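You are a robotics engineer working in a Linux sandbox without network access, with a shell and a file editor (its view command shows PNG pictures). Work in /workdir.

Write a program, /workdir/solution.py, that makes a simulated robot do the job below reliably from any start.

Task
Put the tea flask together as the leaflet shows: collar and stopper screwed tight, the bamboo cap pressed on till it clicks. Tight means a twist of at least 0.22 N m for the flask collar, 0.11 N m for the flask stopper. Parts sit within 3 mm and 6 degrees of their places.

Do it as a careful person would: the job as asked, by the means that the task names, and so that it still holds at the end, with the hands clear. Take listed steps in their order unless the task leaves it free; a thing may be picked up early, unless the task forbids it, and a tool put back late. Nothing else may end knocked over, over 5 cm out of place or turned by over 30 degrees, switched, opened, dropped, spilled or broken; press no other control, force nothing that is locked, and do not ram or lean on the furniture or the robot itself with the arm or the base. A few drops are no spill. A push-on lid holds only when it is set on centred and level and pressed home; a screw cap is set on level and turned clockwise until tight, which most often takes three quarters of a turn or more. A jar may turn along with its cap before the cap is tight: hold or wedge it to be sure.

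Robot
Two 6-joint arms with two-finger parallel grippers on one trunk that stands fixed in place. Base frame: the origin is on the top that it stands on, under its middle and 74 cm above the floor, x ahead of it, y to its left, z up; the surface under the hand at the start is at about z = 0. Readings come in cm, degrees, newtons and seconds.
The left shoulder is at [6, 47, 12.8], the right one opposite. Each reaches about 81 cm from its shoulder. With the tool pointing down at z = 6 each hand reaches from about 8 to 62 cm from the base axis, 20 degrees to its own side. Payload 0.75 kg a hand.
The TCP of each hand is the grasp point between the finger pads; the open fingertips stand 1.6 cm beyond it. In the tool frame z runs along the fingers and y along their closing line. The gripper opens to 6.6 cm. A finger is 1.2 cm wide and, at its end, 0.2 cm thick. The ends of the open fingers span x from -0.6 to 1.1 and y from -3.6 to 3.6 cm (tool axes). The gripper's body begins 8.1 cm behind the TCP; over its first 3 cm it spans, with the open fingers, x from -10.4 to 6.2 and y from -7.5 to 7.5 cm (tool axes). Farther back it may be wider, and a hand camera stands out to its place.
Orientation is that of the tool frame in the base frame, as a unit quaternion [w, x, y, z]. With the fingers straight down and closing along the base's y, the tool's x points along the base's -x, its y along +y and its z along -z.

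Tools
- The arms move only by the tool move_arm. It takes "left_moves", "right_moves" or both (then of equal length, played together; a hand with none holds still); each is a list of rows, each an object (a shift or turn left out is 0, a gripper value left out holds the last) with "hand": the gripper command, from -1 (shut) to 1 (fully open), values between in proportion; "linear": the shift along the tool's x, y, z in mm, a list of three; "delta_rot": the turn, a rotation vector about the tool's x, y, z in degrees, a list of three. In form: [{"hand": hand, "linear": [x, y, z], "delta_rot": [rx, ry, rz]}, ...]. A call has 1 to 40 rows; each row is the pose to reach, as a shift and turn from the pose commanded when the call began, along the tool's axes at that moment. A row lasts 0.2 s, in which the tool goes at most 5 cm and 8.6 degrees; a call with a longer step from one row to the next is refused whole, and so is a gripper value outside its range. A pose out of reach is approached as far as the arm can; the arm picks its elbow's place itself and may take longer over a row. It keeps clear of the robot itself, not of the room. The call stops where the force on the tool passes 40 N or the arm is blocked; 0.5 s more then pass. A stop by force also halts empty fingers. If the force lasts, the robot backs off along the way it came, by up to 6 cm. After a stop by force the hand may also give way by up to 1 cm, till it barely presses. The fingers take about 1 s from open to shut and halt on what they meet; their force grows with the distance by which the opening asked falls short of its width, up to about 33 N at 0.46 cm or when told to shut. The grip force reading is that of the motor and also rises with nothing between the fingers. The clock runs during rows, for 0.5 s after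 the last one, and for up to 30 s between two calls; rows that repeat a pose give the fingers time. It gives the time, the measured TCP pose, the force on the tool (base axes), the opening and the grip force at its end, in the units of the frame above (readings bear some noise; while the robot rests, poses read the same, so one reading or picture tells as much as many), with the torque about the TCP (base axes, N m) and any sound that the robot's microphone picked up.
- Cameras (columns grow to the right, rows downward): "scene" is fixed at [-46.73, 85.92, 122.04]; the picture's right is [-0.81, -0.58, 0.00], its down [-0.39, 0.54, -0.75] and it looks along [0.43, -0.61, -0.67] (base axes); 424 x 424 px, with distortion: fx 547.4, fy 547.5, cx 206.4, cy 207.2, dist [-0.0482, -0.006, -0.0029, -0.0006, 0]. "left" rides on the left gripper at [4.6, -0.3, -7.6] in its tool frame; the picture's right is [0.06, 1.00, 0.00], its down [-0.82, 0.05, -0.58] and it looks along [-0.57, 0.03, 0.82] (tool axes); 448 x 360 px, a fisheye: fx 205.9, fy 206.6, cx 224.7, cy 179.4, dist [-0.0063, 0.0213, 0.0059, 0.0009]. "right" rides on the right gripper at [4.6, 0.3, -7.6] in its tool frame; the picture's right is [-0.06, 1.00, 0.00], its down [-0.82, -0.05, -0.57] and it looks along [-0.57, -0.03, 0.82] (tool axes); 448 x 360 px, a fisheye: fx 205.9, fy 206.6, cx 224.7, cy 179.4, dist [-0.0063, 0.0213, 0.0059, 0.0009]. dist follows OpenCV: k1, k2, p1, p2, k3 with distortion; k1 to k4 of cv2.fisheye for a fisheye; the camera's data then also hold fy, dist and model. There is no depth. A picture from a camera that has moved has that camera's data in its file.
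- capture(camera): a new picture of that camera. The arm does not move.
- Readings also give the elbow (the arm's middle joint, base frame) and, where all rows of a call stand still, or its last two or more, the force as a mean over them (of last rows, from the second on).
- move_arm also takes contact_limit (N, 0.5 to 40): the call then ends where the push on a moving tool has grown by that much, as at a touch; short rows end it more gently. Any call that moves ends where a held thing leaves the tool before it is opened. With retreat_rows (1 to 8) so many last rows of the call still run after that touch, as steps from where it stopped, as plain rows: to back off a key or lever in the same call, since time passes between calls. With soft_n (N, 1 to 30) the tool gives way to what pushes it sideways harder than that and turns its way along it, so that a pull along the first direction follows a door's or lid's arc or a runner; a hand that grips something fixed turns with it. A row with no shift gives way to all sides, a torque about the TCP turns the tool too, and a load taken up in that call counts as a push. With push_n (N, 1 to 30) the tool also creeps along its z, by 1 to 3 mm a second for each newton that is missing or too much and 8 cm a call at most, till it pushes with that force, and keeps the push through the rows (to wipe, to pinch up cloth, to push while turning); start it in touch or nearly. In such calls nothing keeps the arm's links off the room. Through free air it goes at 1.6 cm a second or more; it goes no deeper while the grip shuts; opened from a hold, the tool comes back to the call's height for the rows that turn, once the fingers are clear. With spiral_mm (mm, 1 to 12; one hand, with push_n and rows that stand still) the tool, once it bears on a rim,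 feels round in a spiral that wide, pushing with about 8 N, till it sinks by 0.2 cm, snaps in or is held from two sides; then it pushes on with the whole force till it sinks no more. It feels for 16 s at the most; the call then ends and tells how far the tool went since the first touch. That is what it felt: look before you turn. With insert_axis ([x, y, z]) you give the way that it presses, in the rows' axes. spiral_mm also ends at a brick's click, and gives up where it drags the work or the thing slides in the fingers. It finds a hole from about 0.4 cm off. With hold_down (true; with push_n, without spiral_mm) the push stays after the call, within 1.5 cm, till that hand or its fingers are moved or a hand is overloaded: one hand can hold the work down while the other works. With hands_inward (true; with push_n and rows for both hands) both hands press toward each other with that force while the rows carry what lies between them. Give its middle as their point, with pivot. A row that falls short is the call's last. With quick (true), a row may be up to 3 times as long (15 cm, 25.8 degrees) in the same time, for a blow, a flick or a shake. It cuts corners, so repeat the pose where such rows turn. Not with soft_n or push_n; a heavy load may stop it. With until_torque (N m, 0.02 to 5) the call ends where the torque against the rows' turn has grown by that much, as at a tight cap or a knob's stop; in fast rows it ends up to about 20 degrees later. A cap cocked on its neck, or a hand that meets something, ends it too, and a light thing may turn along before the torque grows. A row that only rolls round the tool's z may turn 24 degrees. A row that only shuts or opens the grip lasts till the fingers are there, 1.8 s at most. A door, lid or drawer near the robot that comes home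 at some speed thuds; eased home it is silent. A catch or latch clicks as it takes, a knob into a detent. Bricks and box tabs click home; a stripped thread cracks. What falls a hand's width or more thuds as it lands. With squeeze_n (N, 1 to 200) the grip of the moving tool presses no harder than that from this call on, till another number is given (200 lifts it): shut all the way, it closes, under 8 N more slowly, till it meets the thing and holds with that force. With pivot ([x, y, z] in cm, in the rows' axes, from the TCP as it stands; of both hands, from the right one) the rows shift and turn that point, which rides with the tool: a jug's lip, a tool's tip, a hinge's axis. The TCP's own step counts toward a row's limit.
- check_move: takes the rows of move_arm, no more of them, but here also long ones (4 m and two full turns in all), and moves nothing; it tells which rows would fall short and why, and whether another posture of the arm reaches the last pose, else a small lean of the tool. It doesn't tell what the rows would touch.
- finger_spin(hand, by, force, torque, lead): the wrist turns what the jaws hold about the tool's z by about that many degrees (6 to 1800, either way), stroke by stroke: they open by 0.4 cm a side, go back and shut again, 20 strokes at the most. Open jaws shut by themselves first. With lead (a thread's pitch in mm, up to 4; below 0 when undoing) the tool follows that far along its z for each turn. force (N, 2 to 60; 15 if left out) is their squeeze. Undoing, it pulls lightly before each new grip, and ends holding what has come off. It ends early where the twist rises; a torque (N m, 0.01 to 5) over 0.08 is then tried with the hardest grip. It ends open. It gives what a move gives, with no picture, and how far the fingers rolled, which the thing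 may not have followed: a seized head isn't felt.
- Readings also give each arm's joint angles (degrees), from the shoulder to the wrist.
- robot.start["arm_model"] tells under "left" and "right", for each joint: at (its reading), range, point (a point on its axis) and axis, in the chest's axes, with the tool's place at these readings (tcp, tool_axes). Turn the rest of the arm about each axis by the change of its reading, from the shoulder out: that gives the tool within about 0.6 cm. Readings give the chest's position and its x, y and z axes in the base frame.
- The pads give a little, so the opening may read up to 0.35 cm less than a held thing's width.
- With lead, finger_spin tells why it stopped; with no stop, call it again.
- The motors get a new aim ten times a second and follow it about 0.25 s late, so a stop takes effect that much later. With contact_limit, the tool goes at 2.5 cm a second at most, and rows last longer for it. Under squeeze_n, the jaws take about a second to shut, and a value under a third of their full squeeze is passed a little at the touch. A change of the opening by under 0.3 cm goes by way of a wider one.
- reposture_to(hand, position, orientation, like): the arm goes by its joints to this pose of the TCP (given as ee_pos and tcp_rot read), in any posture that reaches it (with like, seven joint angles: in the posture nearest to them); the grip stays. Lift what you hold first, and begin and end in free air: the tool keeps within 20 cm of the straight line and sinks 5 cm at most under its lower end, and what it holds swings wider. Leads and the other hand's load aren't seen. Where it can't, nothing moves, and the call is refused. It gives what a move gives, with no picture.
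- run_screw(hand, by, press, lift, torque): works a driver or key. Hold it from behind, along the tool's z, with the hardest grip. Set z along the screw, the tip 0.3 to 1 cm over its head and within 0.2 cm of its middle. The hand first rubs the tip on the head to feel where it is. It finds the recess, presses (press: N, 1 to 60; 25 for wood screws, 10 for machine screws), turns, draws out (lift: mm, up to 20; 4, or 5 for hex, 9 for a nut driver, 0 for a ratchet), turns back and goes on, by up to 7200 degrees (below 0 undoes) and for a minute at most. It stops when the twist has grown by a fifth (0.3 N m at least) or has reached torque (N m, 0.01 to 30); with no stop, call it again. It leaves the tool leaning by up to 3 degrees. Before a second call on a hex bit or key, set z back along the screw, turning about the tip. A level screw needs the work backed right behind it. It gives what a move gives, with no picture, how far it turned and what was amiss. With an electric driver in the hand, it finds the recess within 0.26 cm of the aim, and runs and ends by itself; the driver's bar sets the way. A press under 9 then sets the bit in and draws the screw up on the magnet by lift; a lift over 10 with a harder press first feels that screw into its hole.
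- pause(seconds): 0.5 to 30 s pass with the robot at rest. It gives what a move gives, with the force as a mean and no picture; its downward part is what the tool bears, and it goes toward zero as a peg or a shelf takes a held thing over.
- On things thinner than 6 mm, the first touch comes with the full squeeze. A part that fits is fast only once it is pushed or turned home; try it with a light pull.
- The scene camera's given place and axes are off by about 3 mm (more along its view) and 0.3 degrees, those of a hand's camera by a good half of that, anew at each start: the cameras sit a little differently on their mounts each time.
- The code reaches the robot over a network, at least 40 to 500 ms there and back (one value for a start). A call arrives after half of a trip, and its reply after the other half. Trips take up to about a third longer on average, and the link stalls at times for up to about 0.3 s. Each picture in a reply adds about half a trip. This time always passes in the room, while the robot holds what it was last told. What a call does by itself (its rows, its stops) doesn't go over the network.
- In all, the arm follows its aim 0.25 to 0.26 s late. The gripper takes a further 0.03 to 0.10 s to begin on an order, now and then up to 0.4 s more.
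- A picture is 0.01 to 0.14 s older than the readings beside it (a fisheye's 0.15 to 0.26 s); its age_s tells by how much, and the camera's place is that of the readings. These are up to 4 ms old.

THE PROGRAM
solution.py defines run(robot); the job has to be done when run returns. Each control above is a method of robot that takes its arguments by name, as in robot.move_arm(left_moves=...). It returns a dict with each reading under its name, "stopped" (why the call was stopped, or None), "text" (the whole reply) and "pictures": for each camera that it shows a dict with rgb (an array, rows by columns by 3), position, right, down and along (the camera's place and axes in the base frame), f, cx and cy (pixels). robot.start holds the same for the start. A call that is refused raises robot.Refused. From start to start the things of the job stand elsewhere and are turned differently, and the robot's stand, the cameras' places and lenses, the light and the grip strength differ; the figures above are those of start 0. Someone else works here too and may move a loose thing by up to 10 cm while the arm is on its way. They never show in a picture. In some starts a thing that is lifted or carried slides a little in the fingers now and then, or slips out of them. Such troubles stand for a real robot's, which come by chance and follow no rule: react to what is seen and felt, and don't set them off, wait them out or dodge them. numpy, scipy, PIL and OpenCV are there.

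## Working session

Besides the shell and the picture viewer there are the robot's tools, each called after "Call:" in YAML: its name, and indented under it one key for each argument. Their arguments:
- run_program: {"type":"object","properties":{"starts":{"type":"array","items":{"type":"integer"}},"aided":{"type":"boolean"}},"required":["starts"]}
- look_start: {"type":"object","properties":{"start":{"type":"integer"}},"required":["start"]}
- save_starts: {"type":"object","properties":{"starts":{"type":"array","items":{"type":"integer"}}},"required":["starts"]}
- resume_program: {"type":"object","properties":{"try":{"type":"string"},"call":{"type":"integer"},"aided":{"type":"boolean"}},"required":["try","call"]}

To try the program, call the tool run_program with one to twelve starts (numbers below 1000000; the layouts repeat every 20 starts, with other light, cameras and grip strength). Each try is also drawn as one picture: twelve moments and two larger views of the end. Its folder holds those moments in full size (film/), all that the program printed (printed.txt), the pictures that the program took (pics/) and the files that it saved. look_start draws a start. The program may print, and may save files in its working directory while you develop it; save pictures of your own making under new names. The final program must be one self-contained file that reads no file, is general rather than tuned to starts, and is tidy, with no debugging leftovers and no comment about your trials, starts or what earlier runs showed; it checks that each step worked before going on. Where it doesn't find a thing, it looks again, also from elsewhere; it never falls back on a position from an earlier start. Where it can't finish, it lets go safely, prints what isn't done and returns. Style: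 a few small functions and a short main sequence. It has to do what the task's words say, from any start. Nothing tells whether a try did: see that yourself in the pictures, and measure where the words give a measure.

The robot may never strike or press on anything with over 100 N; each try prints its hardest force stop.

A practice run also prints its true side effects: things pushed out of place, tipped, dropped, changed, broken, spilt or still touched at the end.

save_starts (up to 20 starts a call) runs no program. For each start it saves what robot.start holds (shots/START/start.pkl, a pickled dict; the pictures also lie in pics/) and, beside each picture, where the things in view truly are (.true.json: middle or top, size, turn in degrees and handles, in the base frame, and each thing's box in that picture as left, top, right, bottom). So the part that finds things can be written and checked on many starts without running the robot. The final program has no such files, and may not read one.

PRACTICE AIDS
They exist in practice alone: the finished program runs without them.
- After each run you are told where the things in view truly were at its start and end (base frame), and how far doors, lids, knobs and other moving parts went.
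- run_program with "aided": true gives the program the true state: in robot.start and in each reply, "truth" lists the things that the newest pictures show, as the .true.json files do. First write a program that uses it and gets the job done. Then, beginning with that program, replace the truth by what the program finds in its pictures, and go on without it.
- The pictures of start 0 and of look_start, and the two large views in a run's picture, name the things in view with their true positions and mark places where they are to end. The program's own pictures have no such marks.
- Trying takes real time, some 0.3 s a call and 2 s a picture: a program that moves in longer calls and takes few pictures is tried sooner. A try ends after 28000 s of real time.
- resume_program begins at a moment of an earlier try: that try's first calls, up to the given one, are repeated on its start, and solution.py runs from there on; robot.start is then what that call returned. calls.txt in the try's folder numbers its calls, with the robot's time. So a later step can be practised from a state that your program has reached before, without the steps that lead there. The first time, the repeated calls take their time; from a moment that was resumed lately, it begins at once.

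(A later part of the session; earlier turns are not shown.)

View /tmp/m_scene0.png

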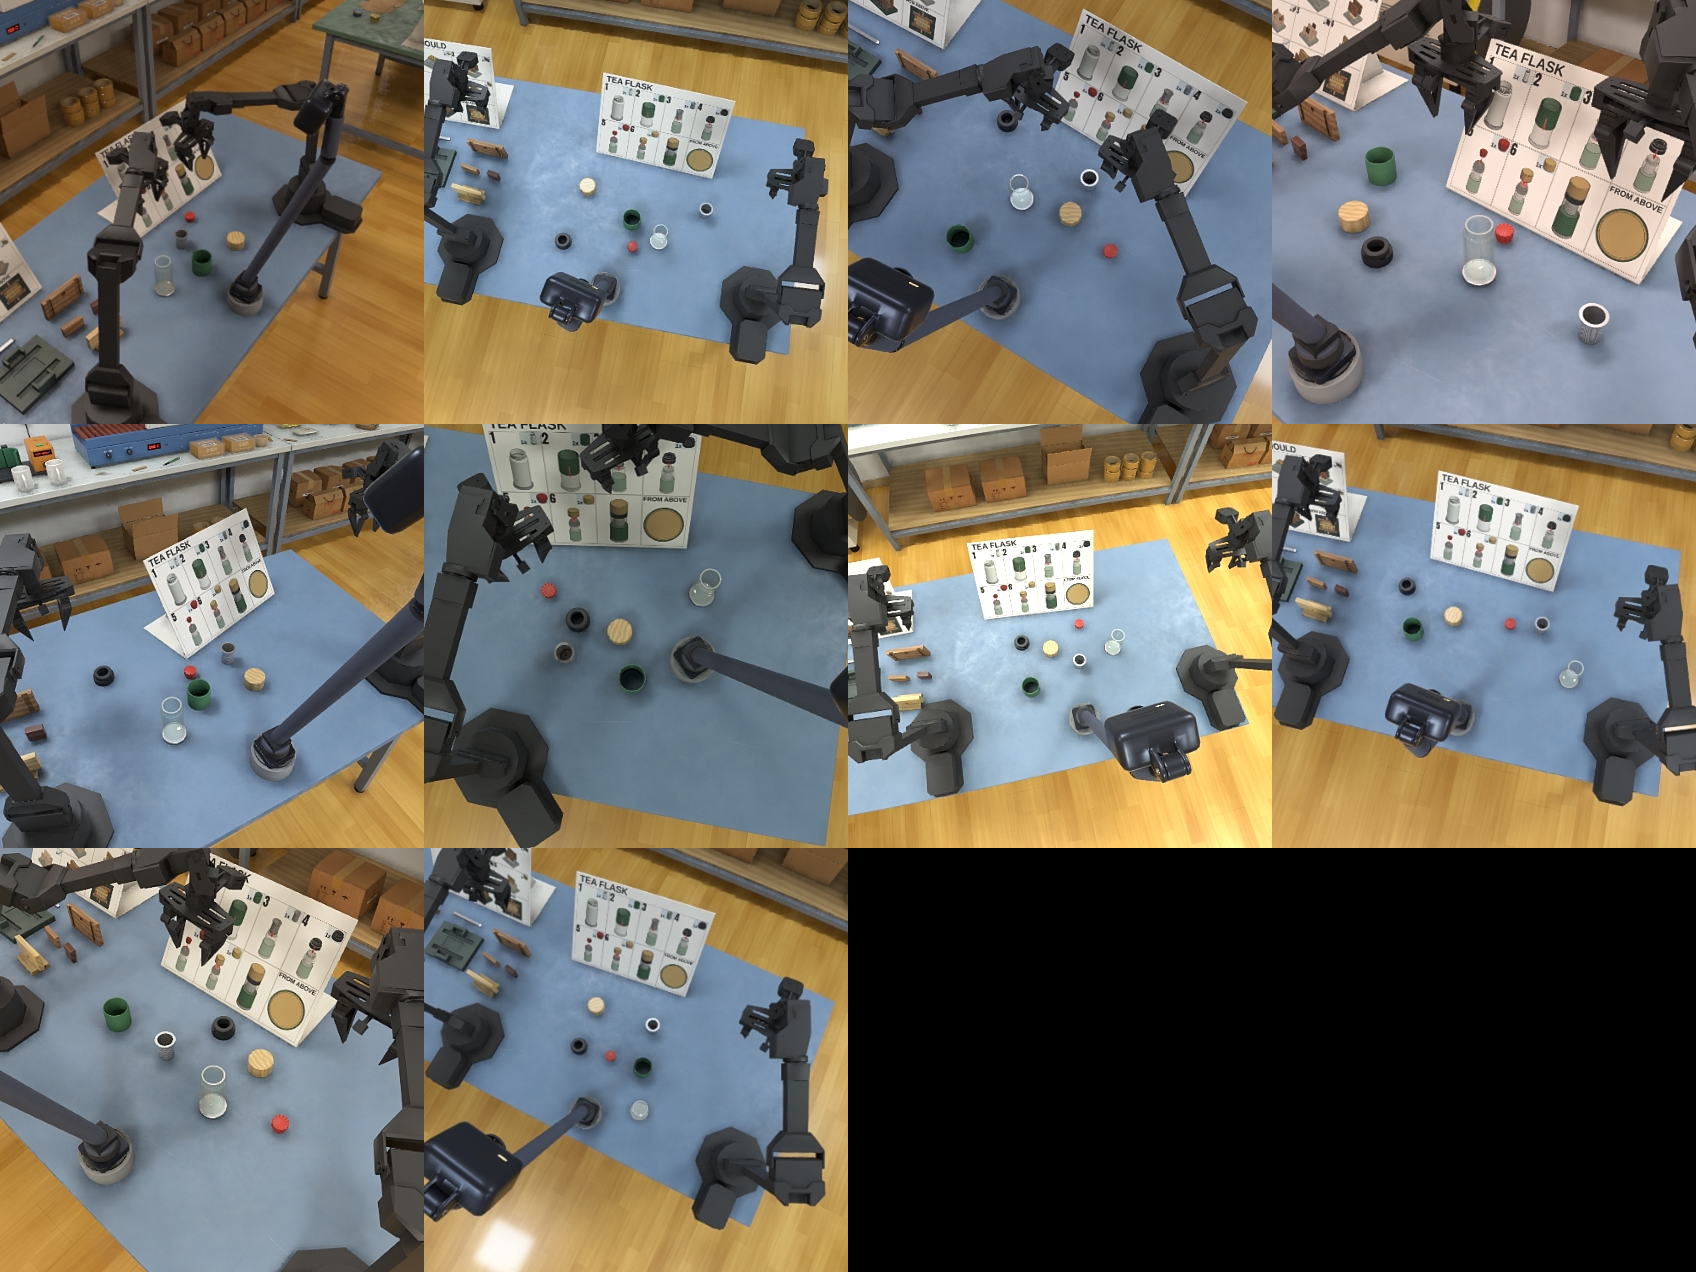

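View /tmp/m_scene1.png

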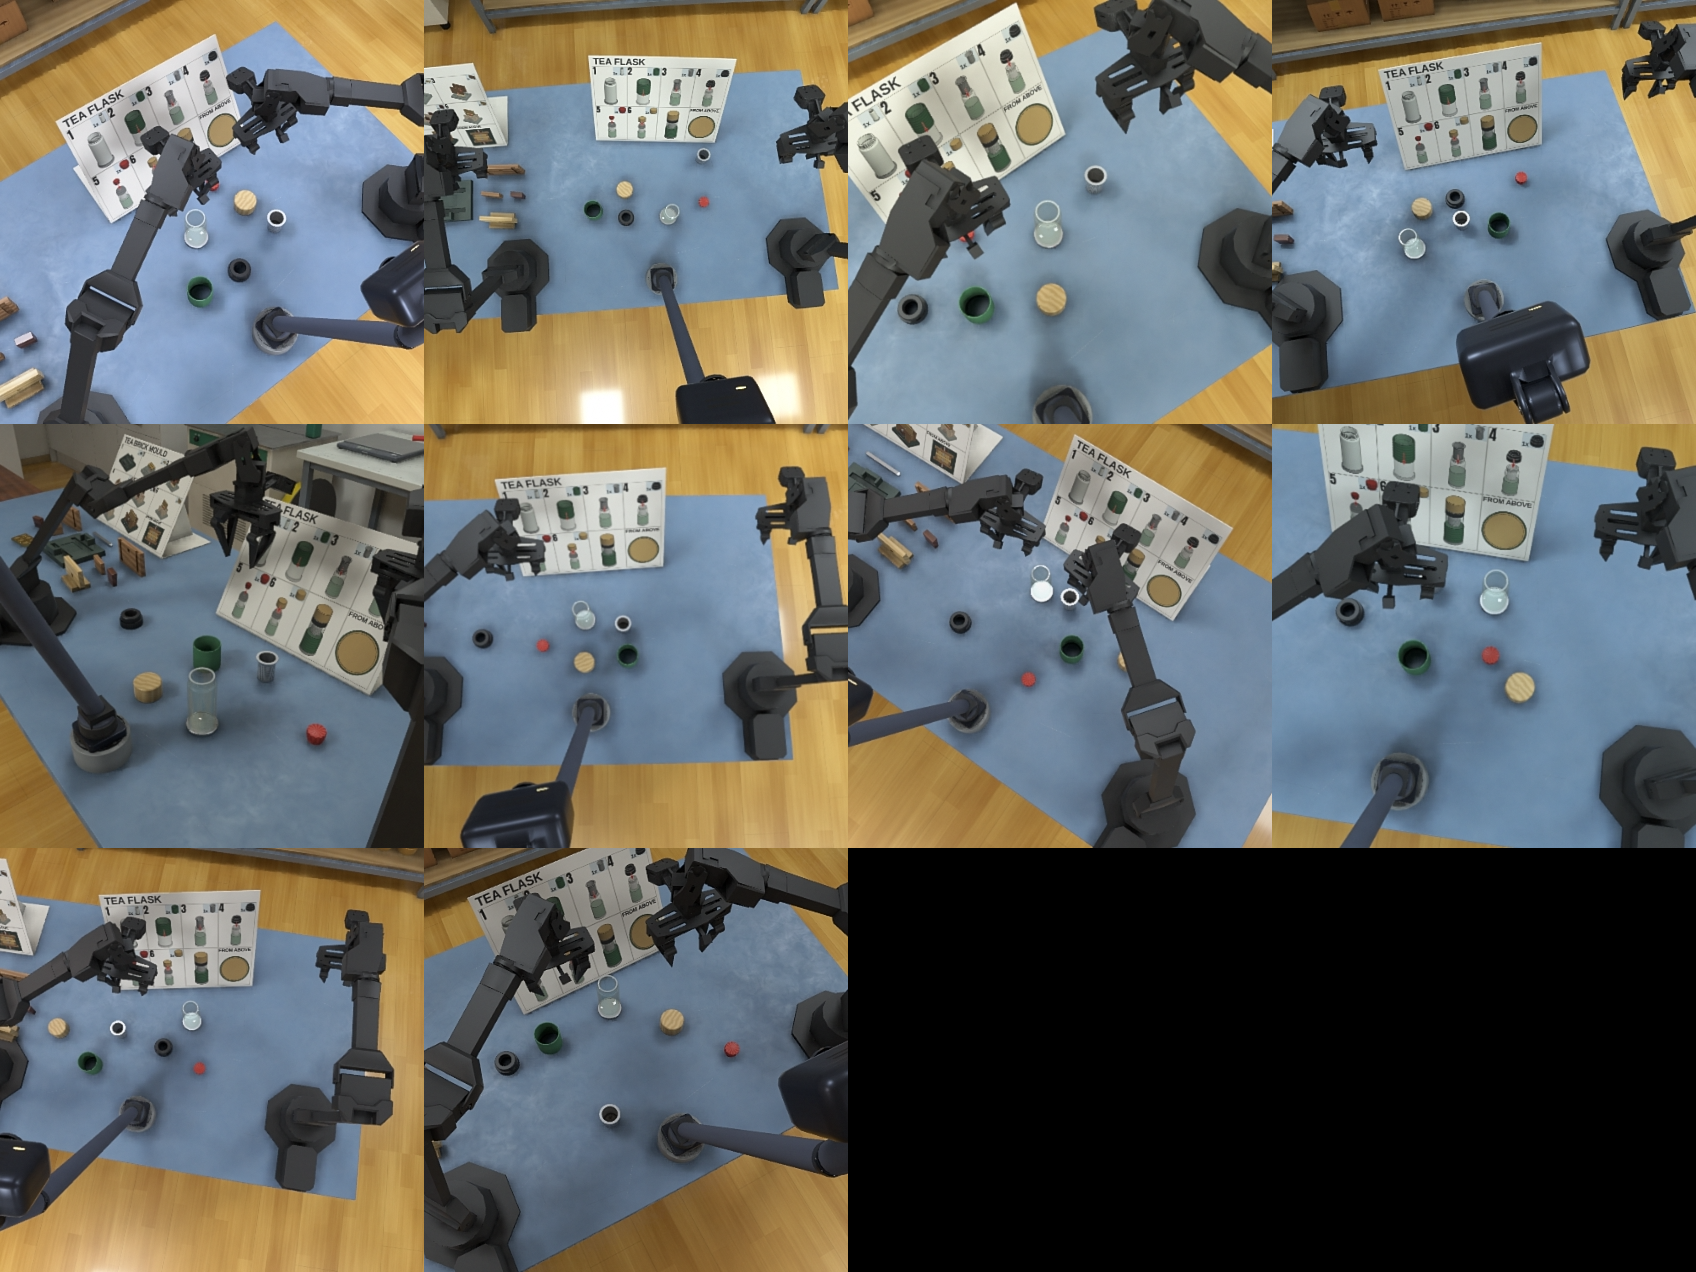

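View /tmp/m_left1.png

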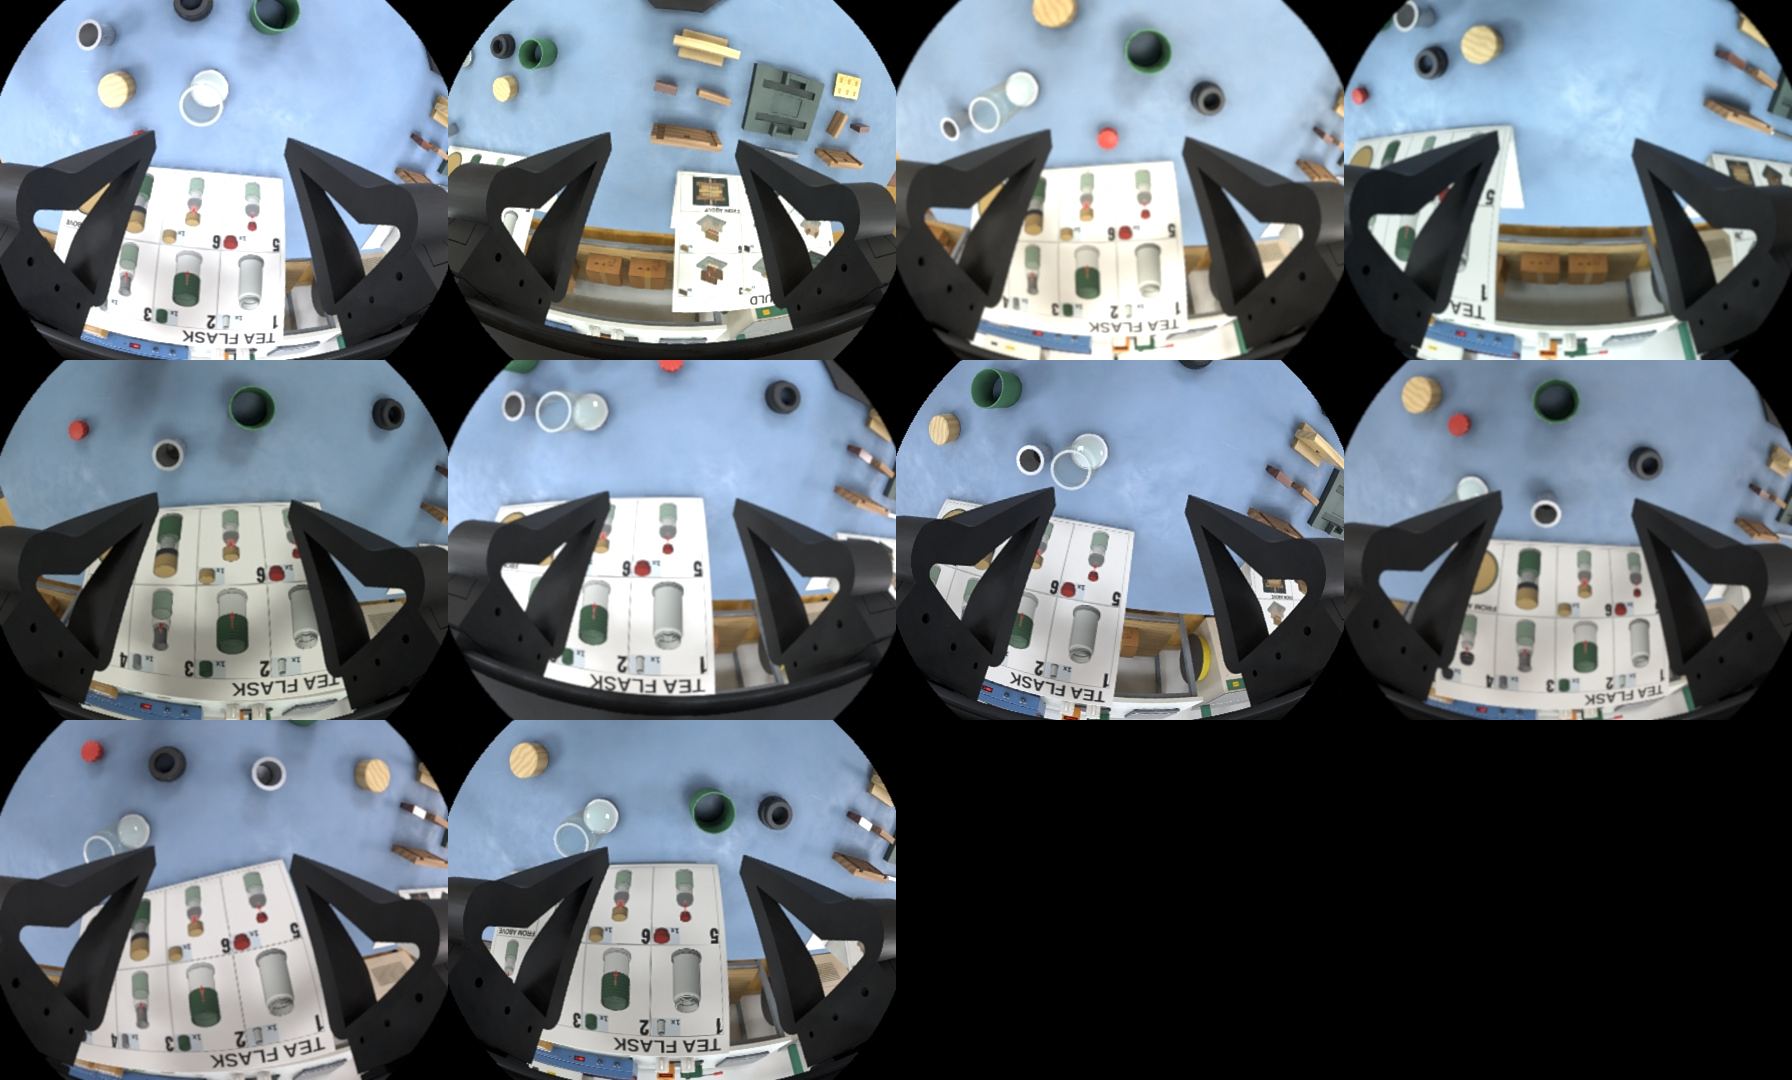

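Call:
look_start:
  start: 3

```text
time_s: 0.0
left_ee_pos: [34.97, 4.98, 24.71]
left_tcp_rot: [-0.005, 0.003, 1.0, 0.008]
left_force: [1.2, -2.1, 1.0]
left_wrist_torque: [0.07, 0.11, -0.02]
left_gripper_width: 6.61
left_grasp_force: 0.1
left_joint angles: [55.4, 43.7, 0.0, 17.7, 0.0, 119.6, 55.1]
left_elbow: [20.14, 26.41, 30.22]
right_ee_pos: [32.15, -26.73, 30.1]
right_tcp_rot: [-0.005, -0.002, 1.0, -0.005]
right_force: [0.5, 0.2, 0.2]
right_wrist_torque: [0.05, 0.0, -0.02]
right_gripper_width: 6.6
right_grasp_force: 0.0
right_joint angles: [37.8, -3.3, 0.0, 79.9, -0.1, 104.3, 37.6]
right_elbow: [9.18, -44.4, 43.24]
chest position: [-0.01, -0.02, 12.8]
chest axes: [[1.0, 0.0, 0.0], [0.0, 1.0, 0.0], [0.0, 0.0, 1.0]]
pictures: runs/002_start3/pics/000_scene.png, runs/002_start3/pics/000_right.png, runs/002_start3/pics/000_left.png
```

```bash
cd /workdir; mkdir -p dev; cat > dev/cam.py <<'E'
import numpy as np, cv2, pickle, json
def project(p, P):
    P=np.asarray(P,float); d=P-np.asarray(p['position'])
    x=d@np.asarray(p['right']); y=d@np.asarray(p['down']); z=d@np.asarray(p['along'])
    k=np.asarray(p['dist'])
    if p['model']=='fisheye':
        r=np.hypot(x,y)+1e-12; th=np.arctan2(r,z); t2=th*th
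        td=th*(1+t2*(k[0]+t2*(k[1]+t2*(k[2]+t2*k[3]))))
        u=x/r*td; v=y/r*td
    else:
        a=x/z;b=y/z;r2=a*a+b*b;s=1+r2*(k[0]+r2*(k[1]+r2*k[4]))
        u=a*s+2*k[2]*a*b+k[3]*(r2+2*a*a); v=b*s+k[2]*(r2+2*b*b)+2*k[3]*a*b
    return np.stack([p['f']*u+p['cx'],p['fy']*v+p['cy']],-1)
def load(s): return pickle.load(open(f'/workdir/shots/{s}/start.pkl','rb'))
def truth(s):
    T={}
    for c in ['scene','left','right']:
        for t in json.load(open(f'/workdir/shots/{s}/pics/000_{c}.true.json'))['things']: T[t['name']]=t
    return T
E
cd dev; python3 -c "
from cam import *
out=[]
for s,c in [(14,'left'),(17,'left'),(8,'left'),(0,'right')]:
    p=load(s)['pictures'][c]
    im=cv2.resize(p['rgb'][130:360,60:380][::-1,::-1],None,fx=3,fy=3,interpolation=cv2.INTER_CUBIC)
    out.append(im)
cv2.imwrite('/tmp/l.png',np.vstack([np.hstack(out[:2]),np.hstack(out[2:])])[...,::-1])
p=load(3)['pictures']['scene']
cv2.imwrite('/tmp/l2.png',cv2.resize(p['rgb'][30:360,50:424],None,fx=4,fy=4,interpolation=cv2.INTER_CUBIC)[...,::-1])
"
```

```text
(no output)
```

View /tmp/l.png

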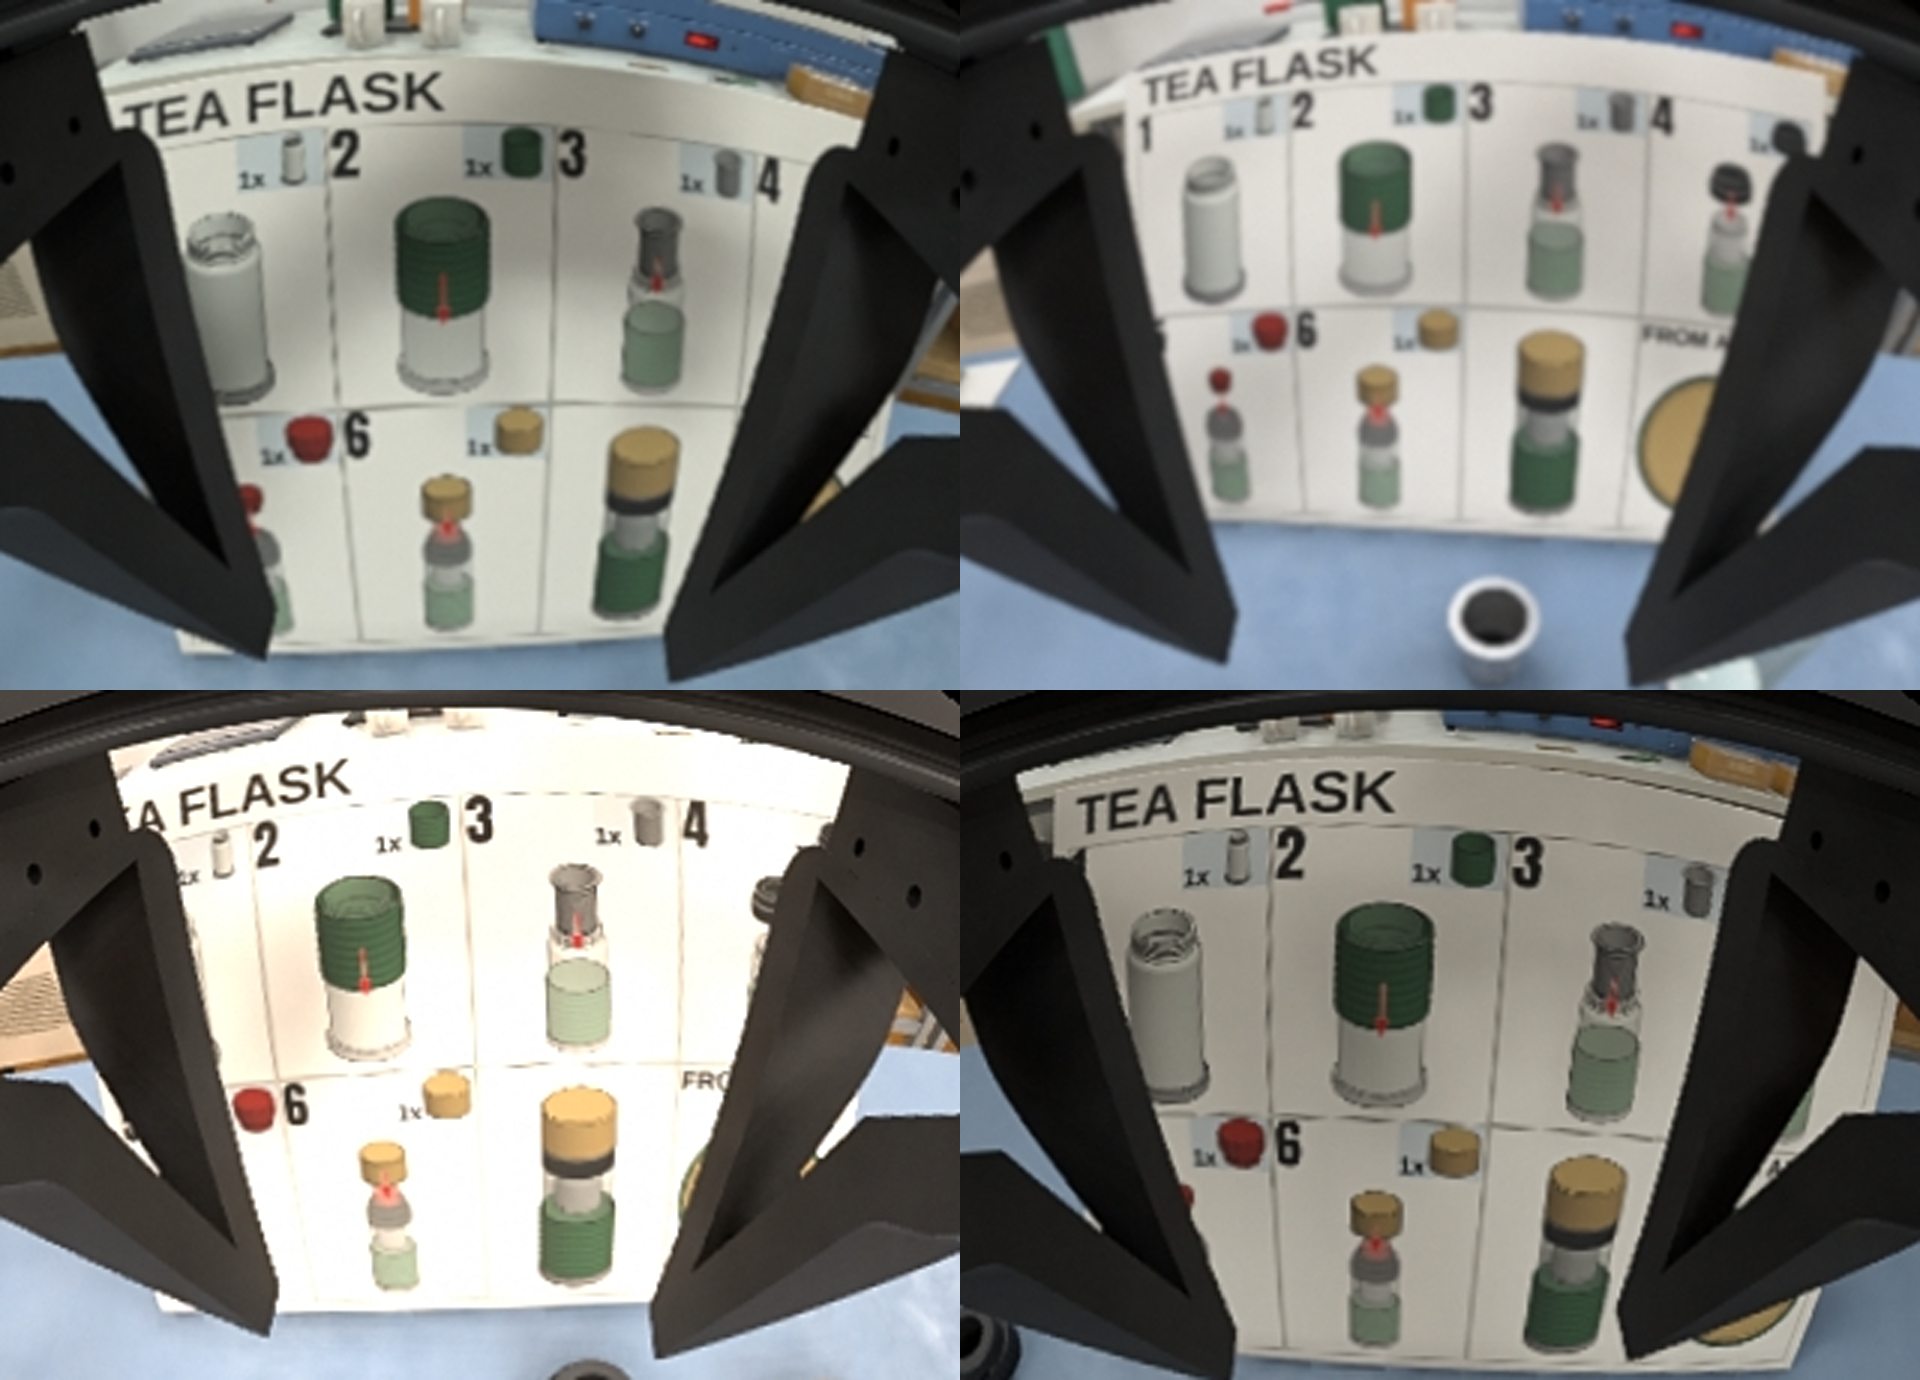

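View /tmp/l2.png

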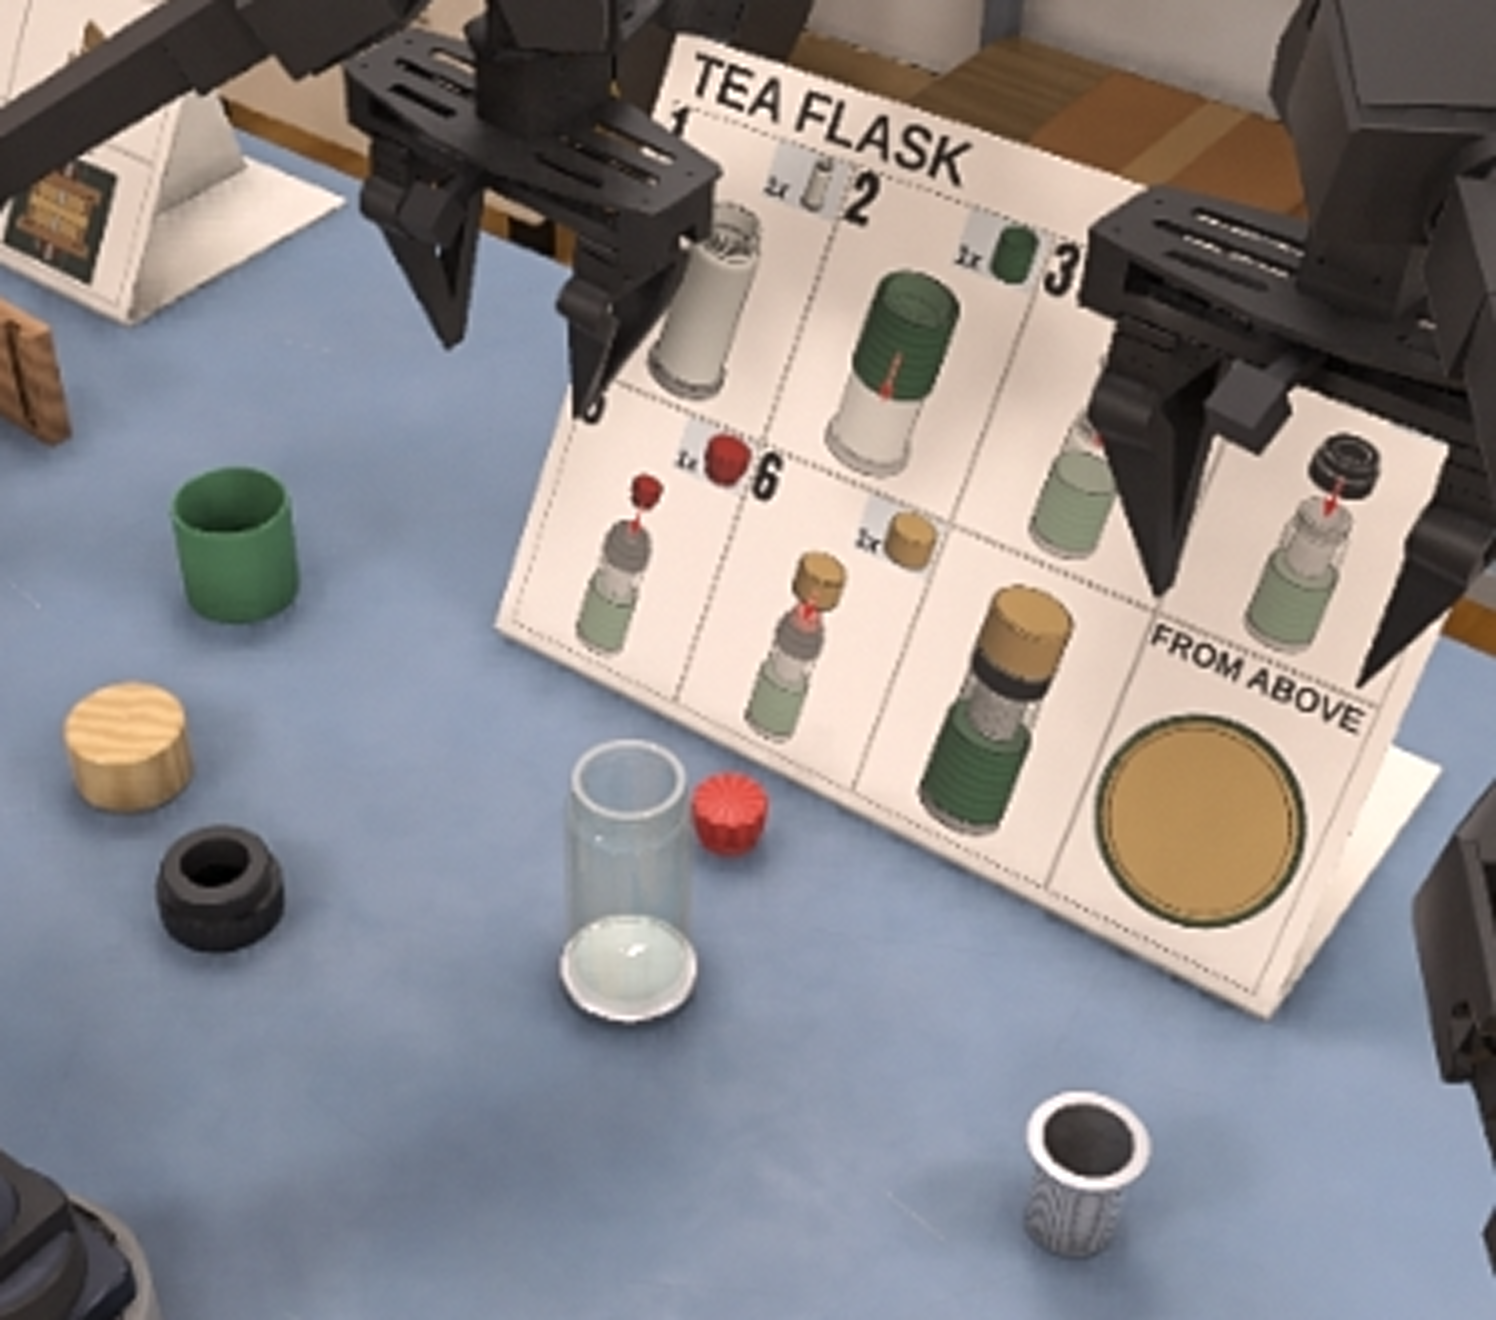

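View /workdir/runs/002_start3/pics/000_scene.png

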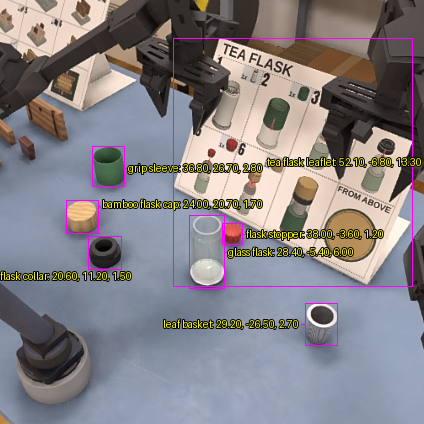

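```bash
cd /workdir; ls -R runs pics; cd dev; python3 -c "
from cam import *
for s in range(20):
    d=load(s)
    for c in ['left','right','scene']:
        p=d['pictures'][c]
        print(s,c,p['f'],p['fy'],p['cx'],p['cy'],p['dist'],p['rgb'].shape, p['model'])
" | head -30
```

```text
pics:

runs:
002_start3

runs/002_start3:
pics

runs/002_start3/pics:
000_left.json
000_left.png
000_right.json
000_right.png
000_scene.json
000_scene.png
0 left 205.9 206.6 224.7 179.4 [-0.0063  0.0213  0.0059  0.0009] (360, 448, 3) fisheye
0 right 205.9 206.6 224.7 179.4 [-0.0063  0.0213  0.0059  0.0009] (360, 448, 3) fisheye
0 scene 547.4 547.5 206.4 207.2 [-0.0482 -0.006  -0.0029 -0.0006  0.    ] (424, 424, 3) radial
1 left 205.9 206.6 224.7 179.4 [-0.0063  0.0213  0.0059  0.0009] (360, 448, 3) fisheye
1 right 205.9 206.6 224.7 179.4 [-0.0063  0.0213  0.0059  0.0009] (360, 448, 3) fisheye
1 scene 453.2 453.3 206.4 207.2 [-0.0482 -0.006  -0.0029 -0.0006  0.    ] (424, 424, 3) radial
2 left 205.9 206.6 224.7 179.4 [-0.0063  0.0213  0.0059  0.0009] (360, 448, 3) fisheye
2 right 205.9 206.6 224.7 179.4 [-0.0063  0.0213  0.0059  0.0009] (360, 448, 3) fisheye
2 scene 547.4 547.5 206.4 207.2 [-0.0482 -0.006  -0.0029 -0.0006  0.    ] (424, 424, 3) radial
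3 left 205.9 206.6 224.7 179.4 [-0.0063  0.0213  0.0059  0.0009] (360, 448, 3) fisheye
3 right 205.9 206.6 224.7 179.4 [-0.0063  0.0213  0.0059  0.0009] (360, 448, 3) fisheye
3 scene 547.4 547.5 206.4 207.2 [-0.0482 -0.006  -0.0029 -0.0006  0.    ] (424, 424, 3) radial
4 left 205.9 206.6 224.7 179.4 [-0.0063  0.0213  0.0059  0.0009] (360, 448, 3) fisheye
4 right 205.9 206.6 224.7 179.4 [-0.0063  0.0213  0.0059  0.0009] (360, 448, 3) fisheye
4 scene 391.0 391.1 206.4 207.2 [-0.0482 -0.006  -0.0029 -0.0006  0.    ] (424, 424, 3) radial
5 left 205.9 206.6 224.7 179.4 [-0.0063  0.0213  0.0059  0.0009] (360, 448, 3) fisheye
5 right 205.9 206.6 224.7 179.4 [-0.0063  0.0213  0.0059  0.0009] (360, 448, 3) fisheye
5 scene 438.4 438.5 206.4 207.2 [-0.0482 -0.006  -0.0029 -0.0006  0.    ] (424, 424, 3) radial
6 left 205.9 206.6 224.7 179.4 [-0.0063  0.0213  0.0059  0.0009] (360, 448, 3) fisheye
6 right 205.9 206.6 224.7 179.4 [-0.0063  0.0213  0.0059  0.0009] (360, 448, 3) fisheye
6 scene 316.5 316.5 206.4 207.2 [-0.0482 -0.006  -0.0029 -0.0006  0.    ] (424, 424, 3) radial
7 left 205.9 206.6 224.7 179.4 [-0.0063  0.0213  0.0059  0.0009] (360, 448, 3) fisheye
7 right 205.9 206.6 224.7 179.4 [-0.0063  0.0213  0.0059  0.0009] (360, 448, 3) fisheye
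7 scene 476.8 476.9 206.4 207.2 [-0.0482 -0.006  -0.0029 -0.0006  0.    ] (424, 424, 3) radial
8 left 205.9 206.6 224.7 179.4 [-0.0063  0.0213  0.0059  0.0009] (360, 448, 3) fisheye
8 right 205.9 206.6 224.7 179.4 [-0.0063  0.0213  0.0059  0.0009] (360, 448, 3) fisheye
8 scene 462.5 462.6 206.4 207.2 [-0.0482 -0.006  -0.0029 -0.0006  0.    ] (424, 424, 3) radial
9 left 205.9 206.6 224.7 179.4 [-0.0063  0.0213  0.0059  0.0009] (360, 448, 3) fisheye
9 right 205.9 206.6 224.7 179.4 [-0.0063  0.0213  0.0059  0.0009] (360, 448, 3) fisheye
9 scene 340.6 340.7 206.4 207.2 [-0.0482 -0.006  -0.0029 -0.0006  0.    ] (424, 424, 3) radial
```

```bash
cd /workdir/dev; cat > pnp0.py <<'E'
from cam import *
from scipy.optimize import least_squares
from scipy.spatial.transform import Rotation as Ro
np.set_printoptions(precision=2,suppress=True,linewidth=150)
def corners(t):
    a=np.radians(t['yaw']); R=np.array([[np.cos(a),-np.sin(a),0],[np.sin(a),np.cos(a),0],[0,0,1]])
    s=np.array(t['size'])/2
    return np.array([[i,j,k] for i in(-1,1) for j in(-1,1) for k in(-1,1)])*s@R.T+t['centre']
def ring(t):
    a=np.linspace(0,2*np.pi,32); r=t['size'][0]/2
    return np.vstack([np.c_[t['centre'][0]+r*np.cos(a),t['centre'][1]+r*np.sin(a),0*a+z] for z in t['foot_top_z']])
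def moved(p,x):
    q=dict(p); R=Ro.from_rotvec(np.radians(x[3:])).as_matrix()
    q['position']=p['position']+x[:3]
    for k in('right','down','along'): q[k]=R@p[k]
    return q
names=['glass flask','grip sleeve','leaf basket','flask collar','flask stopper','bamboo flask cap']
for s in range(20):
  d=load(s)
  for c in ['left','right','scene']:
    p=d['pictures'][c]
    th=[t for t in json.load(open(f'/workdir/shots/{s}/pics/000_{c}.true.json'))['things'] if 'box' in t and t['name'] in names]
    if len(th)<3: continue
    o=[]
    for f in (corners,ring):
        def res(x):
            q=moved(p,x); r=[]
            for t in th:
                uv=project(q,f(t)); r+=list(np.r_[uv.min(0),uv.max(0)]-t['box'])
            return np.array(r)
        r=least_squares(res,np.zeros(6),loss='soft_l1')
        o.append((np.sqrt(np.mean(r.fun**2)),r.x,np.sqrt(np.mean(res(np.zeros(6))**2))))
    print(s,c,len(th),*['%.2f %s %.1f'%a for a in o])
E
python3 pnp0.py
```

```text
0 left 6 6.76 [ 0.95 -2.33  3.01  3.09  1.05  1.18] 9.4 5.10 [-2.36 -0.14 -0.98 -1.77 -4.66  1.24] 7.7
0 right 6 6.64 [ 0.82 -3.1  -0.54  3.14  1.22  0.05] 8.5 9.22 [ 2.24 -2.42 -0.98  2.34  3.53  0.69] 10.8
0 scene 5 1.74 [ 1.57 -1.43 15.24  2.44  3.23  0.32] 3.6 0.64 [ 1.23 -1.33  5.43  0.88  1.61  0.08] 3.1
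1 left 3 7.15 [16.11  7.97  4.98 -0.64 14.87 -1.44] 12.3 7.45 [19.32  7.44 -2.19 -4.67 18.27 -4.79] 11.6
1 right 5 8.47 [ 1.28  1.76 -7.63  3.57  2.82 -2.21] 10.9 9.71 [ 5.69  1.53 -9.36  4.74  8.75 -0.57] 12.1
1 scene 6 2.15 [20.1   0.02  9.45  0.04  8.02 -0.23] 2.9 0.51 [10.48 -3.53  3.31  1.43  3.99  0.26] 1.6
2 left 6 9.71 [ 9.7  -1.24  1.32  7.71 18.97 -4.06] 24.0 8.05 [ 4.42  0.39  1.22  4.36  9.59 -5.39] 22.4
2 right 5 7.09 [-3.47  1.78  0.46 -2.38 -7.07 -2.84] 8.9 9.46 [ -6.97   1.32  -2.02  -1.41 -13.8   -3.24] 11.5
2 scene 6 2.87 [ 2.84  7.02  4.97 -3.05  1.9  -0.57] 3.7 0.92 [-0.07  1.07  1.82 -0.41  0.41 -0.28] 2.0
3 left 6 3.73 [-1.35 -0.54 -0.36  2.92 -4.18 -1.03] 8.2 5.09 [-1.03 -0.78 -1.3   3.46 -3.65 -0.61] 9.6
3 right 6 4.10 [ 1.2   0.42  2.48 -2.29  4.48 -1.07] 6.0 5.34 [-0.73 -0.02 -0.02 -0.62  1.63 -1.47] 6.6
3 scene 6 4.30 [ 0.53  3.19  7.96 -1.99  3.52 -1.63] 5.8 1.08 [ 0.33  1.5   2.16 -0.62  1.06 -0.26] 4.1
4 left 5 13.66 [14.01 -4.6   2.    9.68 24.43  0.74] 20.8 13.74 [12.19 -2.24 -0.34  4.76 22.21  0.85] 19.7
4 right 6 10.72 [ 3.62 -2.17 -3.59  5.35  5.26  0.6 ] 14.2 11.75 [ 2.43  1.88 -9.62  8.22  4.77 -0.83] 14.0
4 scene 6 2.44 [ 2.93  0.91  7.2   0.25  3.72 -0.25] 2.8 0.62 [ 2.12 -0.13  3.43  0.69  2.05 -0.53] 1.2
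5 left 6 7.67 [ 7.56  0.55  1.35  0.35 16.2  -4.47] 23.1 6.78 [ 9.14  1.77 -2.1  -1.79 20.72 -3.29] 21.6
5 right 5 11.54 [ -6.98  20.52   6.63 -29.8   -8.68   1.17] 25.0 12.50 [ -7.12  23.11   4.21 -33.69 -10.17   3.12] 23.1
5 scene 6 2.59 [12.88 -7.07  6.85  4.23  7.96 -0.39] 3.5 0.85 [ 3.05 -0.14  1.97  0.17  2.07  0.16] 1.3
6 left 5 7.28 [ 3.5  -1.34 -5.01  1.79  6.38 -2.08] 17.3 8.66 [ 4.16 -1.89 -7.37  0.26  6.44 -2.97] 17.8
6 right 5 3.03 [ 0.32  2.21 -5.83  2.36 -2.01  0.33] 6.1 4.73 [-4.4   4.76 -7.93  2.47 -9.87 -0.57] 8.6
6 scene 6 1.52 [10.55 -7.26  8.62  4.22  6.09 -0.29] 2.2 0.68 [ 1.24 -4.67  2.67  2.76  0.94  0.01] 1.3
7 left 5 6.41 [-4.33 -0.36 -3.11 -3.37 -4.95 -0.74] 10.4 7.94 [ 0.35 -0.19 -6.96 -6.54  1.19 -2.21] 11.6
7 right 6 2.97 [ 2.96 -0.65  3.07 -1.27  6.71 -2.59] 4.9 3.43 [ 0.29 -0.67 -1.4   1.48  1.9  -2.31] 4.6
7 scene 6 2.39 [20.17 -5.49  8.04  2.22  8.41  0.79] 3.1 0.64 [ 8.77 -5.64  2.24  2.34  3.5   0.74] 1.9
8 left 6 6.64 [-3.9   1.04 -0.26  2.24 -6.44 -2.09] 12.3 9.13 [-3.09  0.77 -1.    2.24 -5.06 -1.47] 13.7
8 right 5 9.95 [-0.95 -2.76 -6.66  8.73  0.28 -3.52] 11.1 11.29 [-3.3  -2.94 -6.78  9.02 -5.46 -3.19] 13.1
8 scene 6 3.80 [ 2.37  6.88 11.23 -4.65  3.95 -2.13] 4.7 1.12 [ 0.21  1.61  1.73 -0.88  0.28 -0.45] 2.3
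9 left 3 8.45 [-5.43  7.26 -1.09 -6.58 -2.47  7.83] 13.0 8.25 [-7.54  6.02 -0.44 -6.54 -7.45  6.45] 13.1
9 right 4 5.47 [-2.45  0.85 -5.12  1.87 -4.7   0.86] 9.5 9.66 [-0.79  1.37 -6.9   2.89 -3.18  1.79] 12.1
9 scene 6 2.51 [22.11 10.97 13.43 -6.   12.21 -0.85] 3.8 0.46 [ 8.14  0.14  3.37 -0.31  4.98 -0.4 ] 2.3
10 left 6 6.15 [-1.16 -4.44  2.67  7.01 -1.97  1.61] 8.4 5.30 [ 2.25 -0.34  0.07 -0.57  4.81  2.44] 6.7
10 right 6 7.08 [  2.61   7.24   2.32 -14.98   1.92   0.17] 12.1 9.86 [-2.03 -2.18 -1.85  2.45 -6.36 -1.86] 13.8
10 scene 6 2.94 [ 14.76 -13.07  14.48   6.23   7.45   0.95] 3.7 1.18 [ 4.05 -3.55  4.7   1.8   2.09  0.04] 1.6
11 left 6 5.45 [ 6.01  1.53 -5.88 -5.73 11.4   2.18] 8.0 6.28 [ 7.33  0.37 -9.67 -8.14 14.82  2.42] 9.0
11 right 6 3.77 [ 2.19  0.03  1.43 -2.13  5.27  5.43] 15.4 4.06 [-2.82 -0.49 -1.85 -0.1  -1.62  4.8 ] 15.4
11 scene 6 2.16 [14.04 -9.67  6.13  5.18  7.49  0.61] 3.1 0.46 [ 5.55 -4.99  1.97  2.68  2.84  0.59] 1.4
12 left 6 4.19 [ 1.16 -1.8   1.52  1.7   0.43  0.55] 7.5 2.73 [-0.61 -1.66 -0.12  0.85 -2.75  1.51] 6.5
12 right 6 2.10 [ 1.75  0.02  1.2  -0.5   4.55  0.08] 4.9 3.56 [ 1.89  0.14  0.3  -0.02  4.84 -0.35] 5.5
12 scene 6 4.94 [21.22 -5.37  8.39  3.55 13.11 -1.46] 6.5 1.88 [ 5.63 -1.87  2.97  1.43  3.34 -0.36] 3.6
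13 left 6 9.48 [-2.2   0.14  1.24  0.89 -4.65 -0.18] 10.1 11.62 [-1.83  1.66 -3.28 -4.45 -2.29  1.87] 11.1
13 right 3 10.44 [ 32.97 -10.39   9.88  -3.32  26.58   4.38] 24.2 9.73 [ -1.44 -16.34  21.54  -0.86  -6.8   -3.71] 22.9
13 scene 6 2.52 [22.43  0.34 11.53 -0.42 12.88  0.81] 3.6 0.62 [ 4.78  1.05  2.45 -0.64  2.7  -0.51] 1.6
14 left 6 8.24 [-6.65 -0.2   1.07 -1.13 -9.78  0.43] 13.4 8.01 [ 1.4   0.87 -0.37 -4.03  4.41 -0.57] 12.1
14 right 4 6.43 [14.95  3.21  0.31 -7.58 21.93 10.14] 15.3 8.33 [14.06  0.78 -2.64 -3.08 22.43  9.52] 15.7
14 scene 6 4.28 [-3.71  0.89  3.65 -1.36 -0.3  -2.1 ] 5.3 0.95 [ 0.67  0.08  1.56 -0.45  0.76 -0.5 ] 3.1
15 left 6 6.65 [-0.1  -2.4   0.24  4.46  1.23 -0.31] 7.5 9.69 [ 1.53 -2.06 -1.01  3.3   4.22 -1.62] 10.3
15 scene 6 1.95 [14.65 11.93  7.93 -6.01  8.01 -1.41] 2.9 0.54 [ 6.7   5.64  3.91 -2.83  3.73 -0.68] 1.2
16 left 6 4.35 [ 0.71 -1.67  1.22 -0.67  1.06  6.67] 16.7 6.10 [ 3.4  -1.9  -0.91 -1.24  6.11  5.9 ] 17.3
16 right 6 7.55 [ 0.69  2.6   0.71 -6.18 -1.52 -0.41] 11.3 6.81 [-0.2  -1.21 -0.72  0.23 -2.56 -1.09] 10.9
16 scene 6 3.54 [23.64 15.29 11.42 -6.73 10.31 -0.01] 4.6 2.66 [ 7.49  7.76  5.07 -3.44  3.49 -0.29] 3.1
17 left 6 11.16 [-4.13 -3.03 -0.14  6.78 -7.27  2.87] 12.8 8.81 [-1.96  0.16 -0.34  2.17 -4.31  0.85] 11.1
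17 right 6 7.04 [ 1.75 -1.64 -2.98  5.65  4.91  0.33] 9.3 8.84 [ 1.04  0.2  -1.74  3.27  2.    1.83] 10.8
17 scene 6 4.80 [18.12  3.94  7.35 -1.85 10.49 -1.15] 5.9 1.95 [ 7.44  0.3   2.17  0.03  4.29 -0.47] 2.6
18 left 6 5.75 [-5.48  3.09  0.54 -1.48 -8.55 -4.8 ] 13.2 6.39 [-1.37  2.05 -0.08 -0.71 -1.37 -6.25] 13.5
18 scene 6 2.05 [ 8.69 10.08  7.45 -5.04  5.17 -1.69] 2.9 0.73 [ 2.07  3.13  1.93 -1.42  1.17 -0.48] 1.5
19 left 6 8.09 [ 6.89 -4.95 -0.03  6.77 12.31 -1.96] 10.9 7.24 [ 4.37 -3.07  0.27  3.88  6.72 -1.98] 9.5
19 right 6 4.99 [-4.77  3.01  1.62 -4.08 -4.36  1.68] 12.2 4.67 [-5.79  1.7   0.69 -2.4  -5.6   2.11] 11.5
19 scene 6 3.05 [15.27 -6.63  8.79  3.79  9.15  0.34] 3.6 0.99 [ 1.01 -1.45  1.23  0.63  0.71  0.46] 1.2
```

```bash
cd /workdir; cat > solution.py <<'E'
import numpy as np, pickle, time
def run(robot):
    print([a for a in dir(robot) if not a.startswith('__')])
    print(robot.start.get('truth'))
    L=[]
    def go(name,**k):
        t=time.time(); r=getattr(robot,name)(**k); L.append(r)
        print('==',name,'%.1f s'%(time.time()-t), list(r.get('pictures',{})), [k for k in r]); print(r['text']); return r
    go('move_arm',left_moves=[{'linear':[0,0,-10*i]} for i in range(1,6)])
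    go('move_arm',right_moves=[{'linear':[0,0,-10*i]} for i in range(1,6)])
    go('move_arm',right_moves=[{'hand':-1}],left_moves=[{'hand':0}])
    go('pause',seconds=0.5)
    go('capture',camera='scene')
    go('capture',camera='left')
    go('check_move',left_moves=[{'linear':[0,0,-900]}])
    pickle.dump(L,open('log.pkl','wb'))
E
```

```text
(no output)
```

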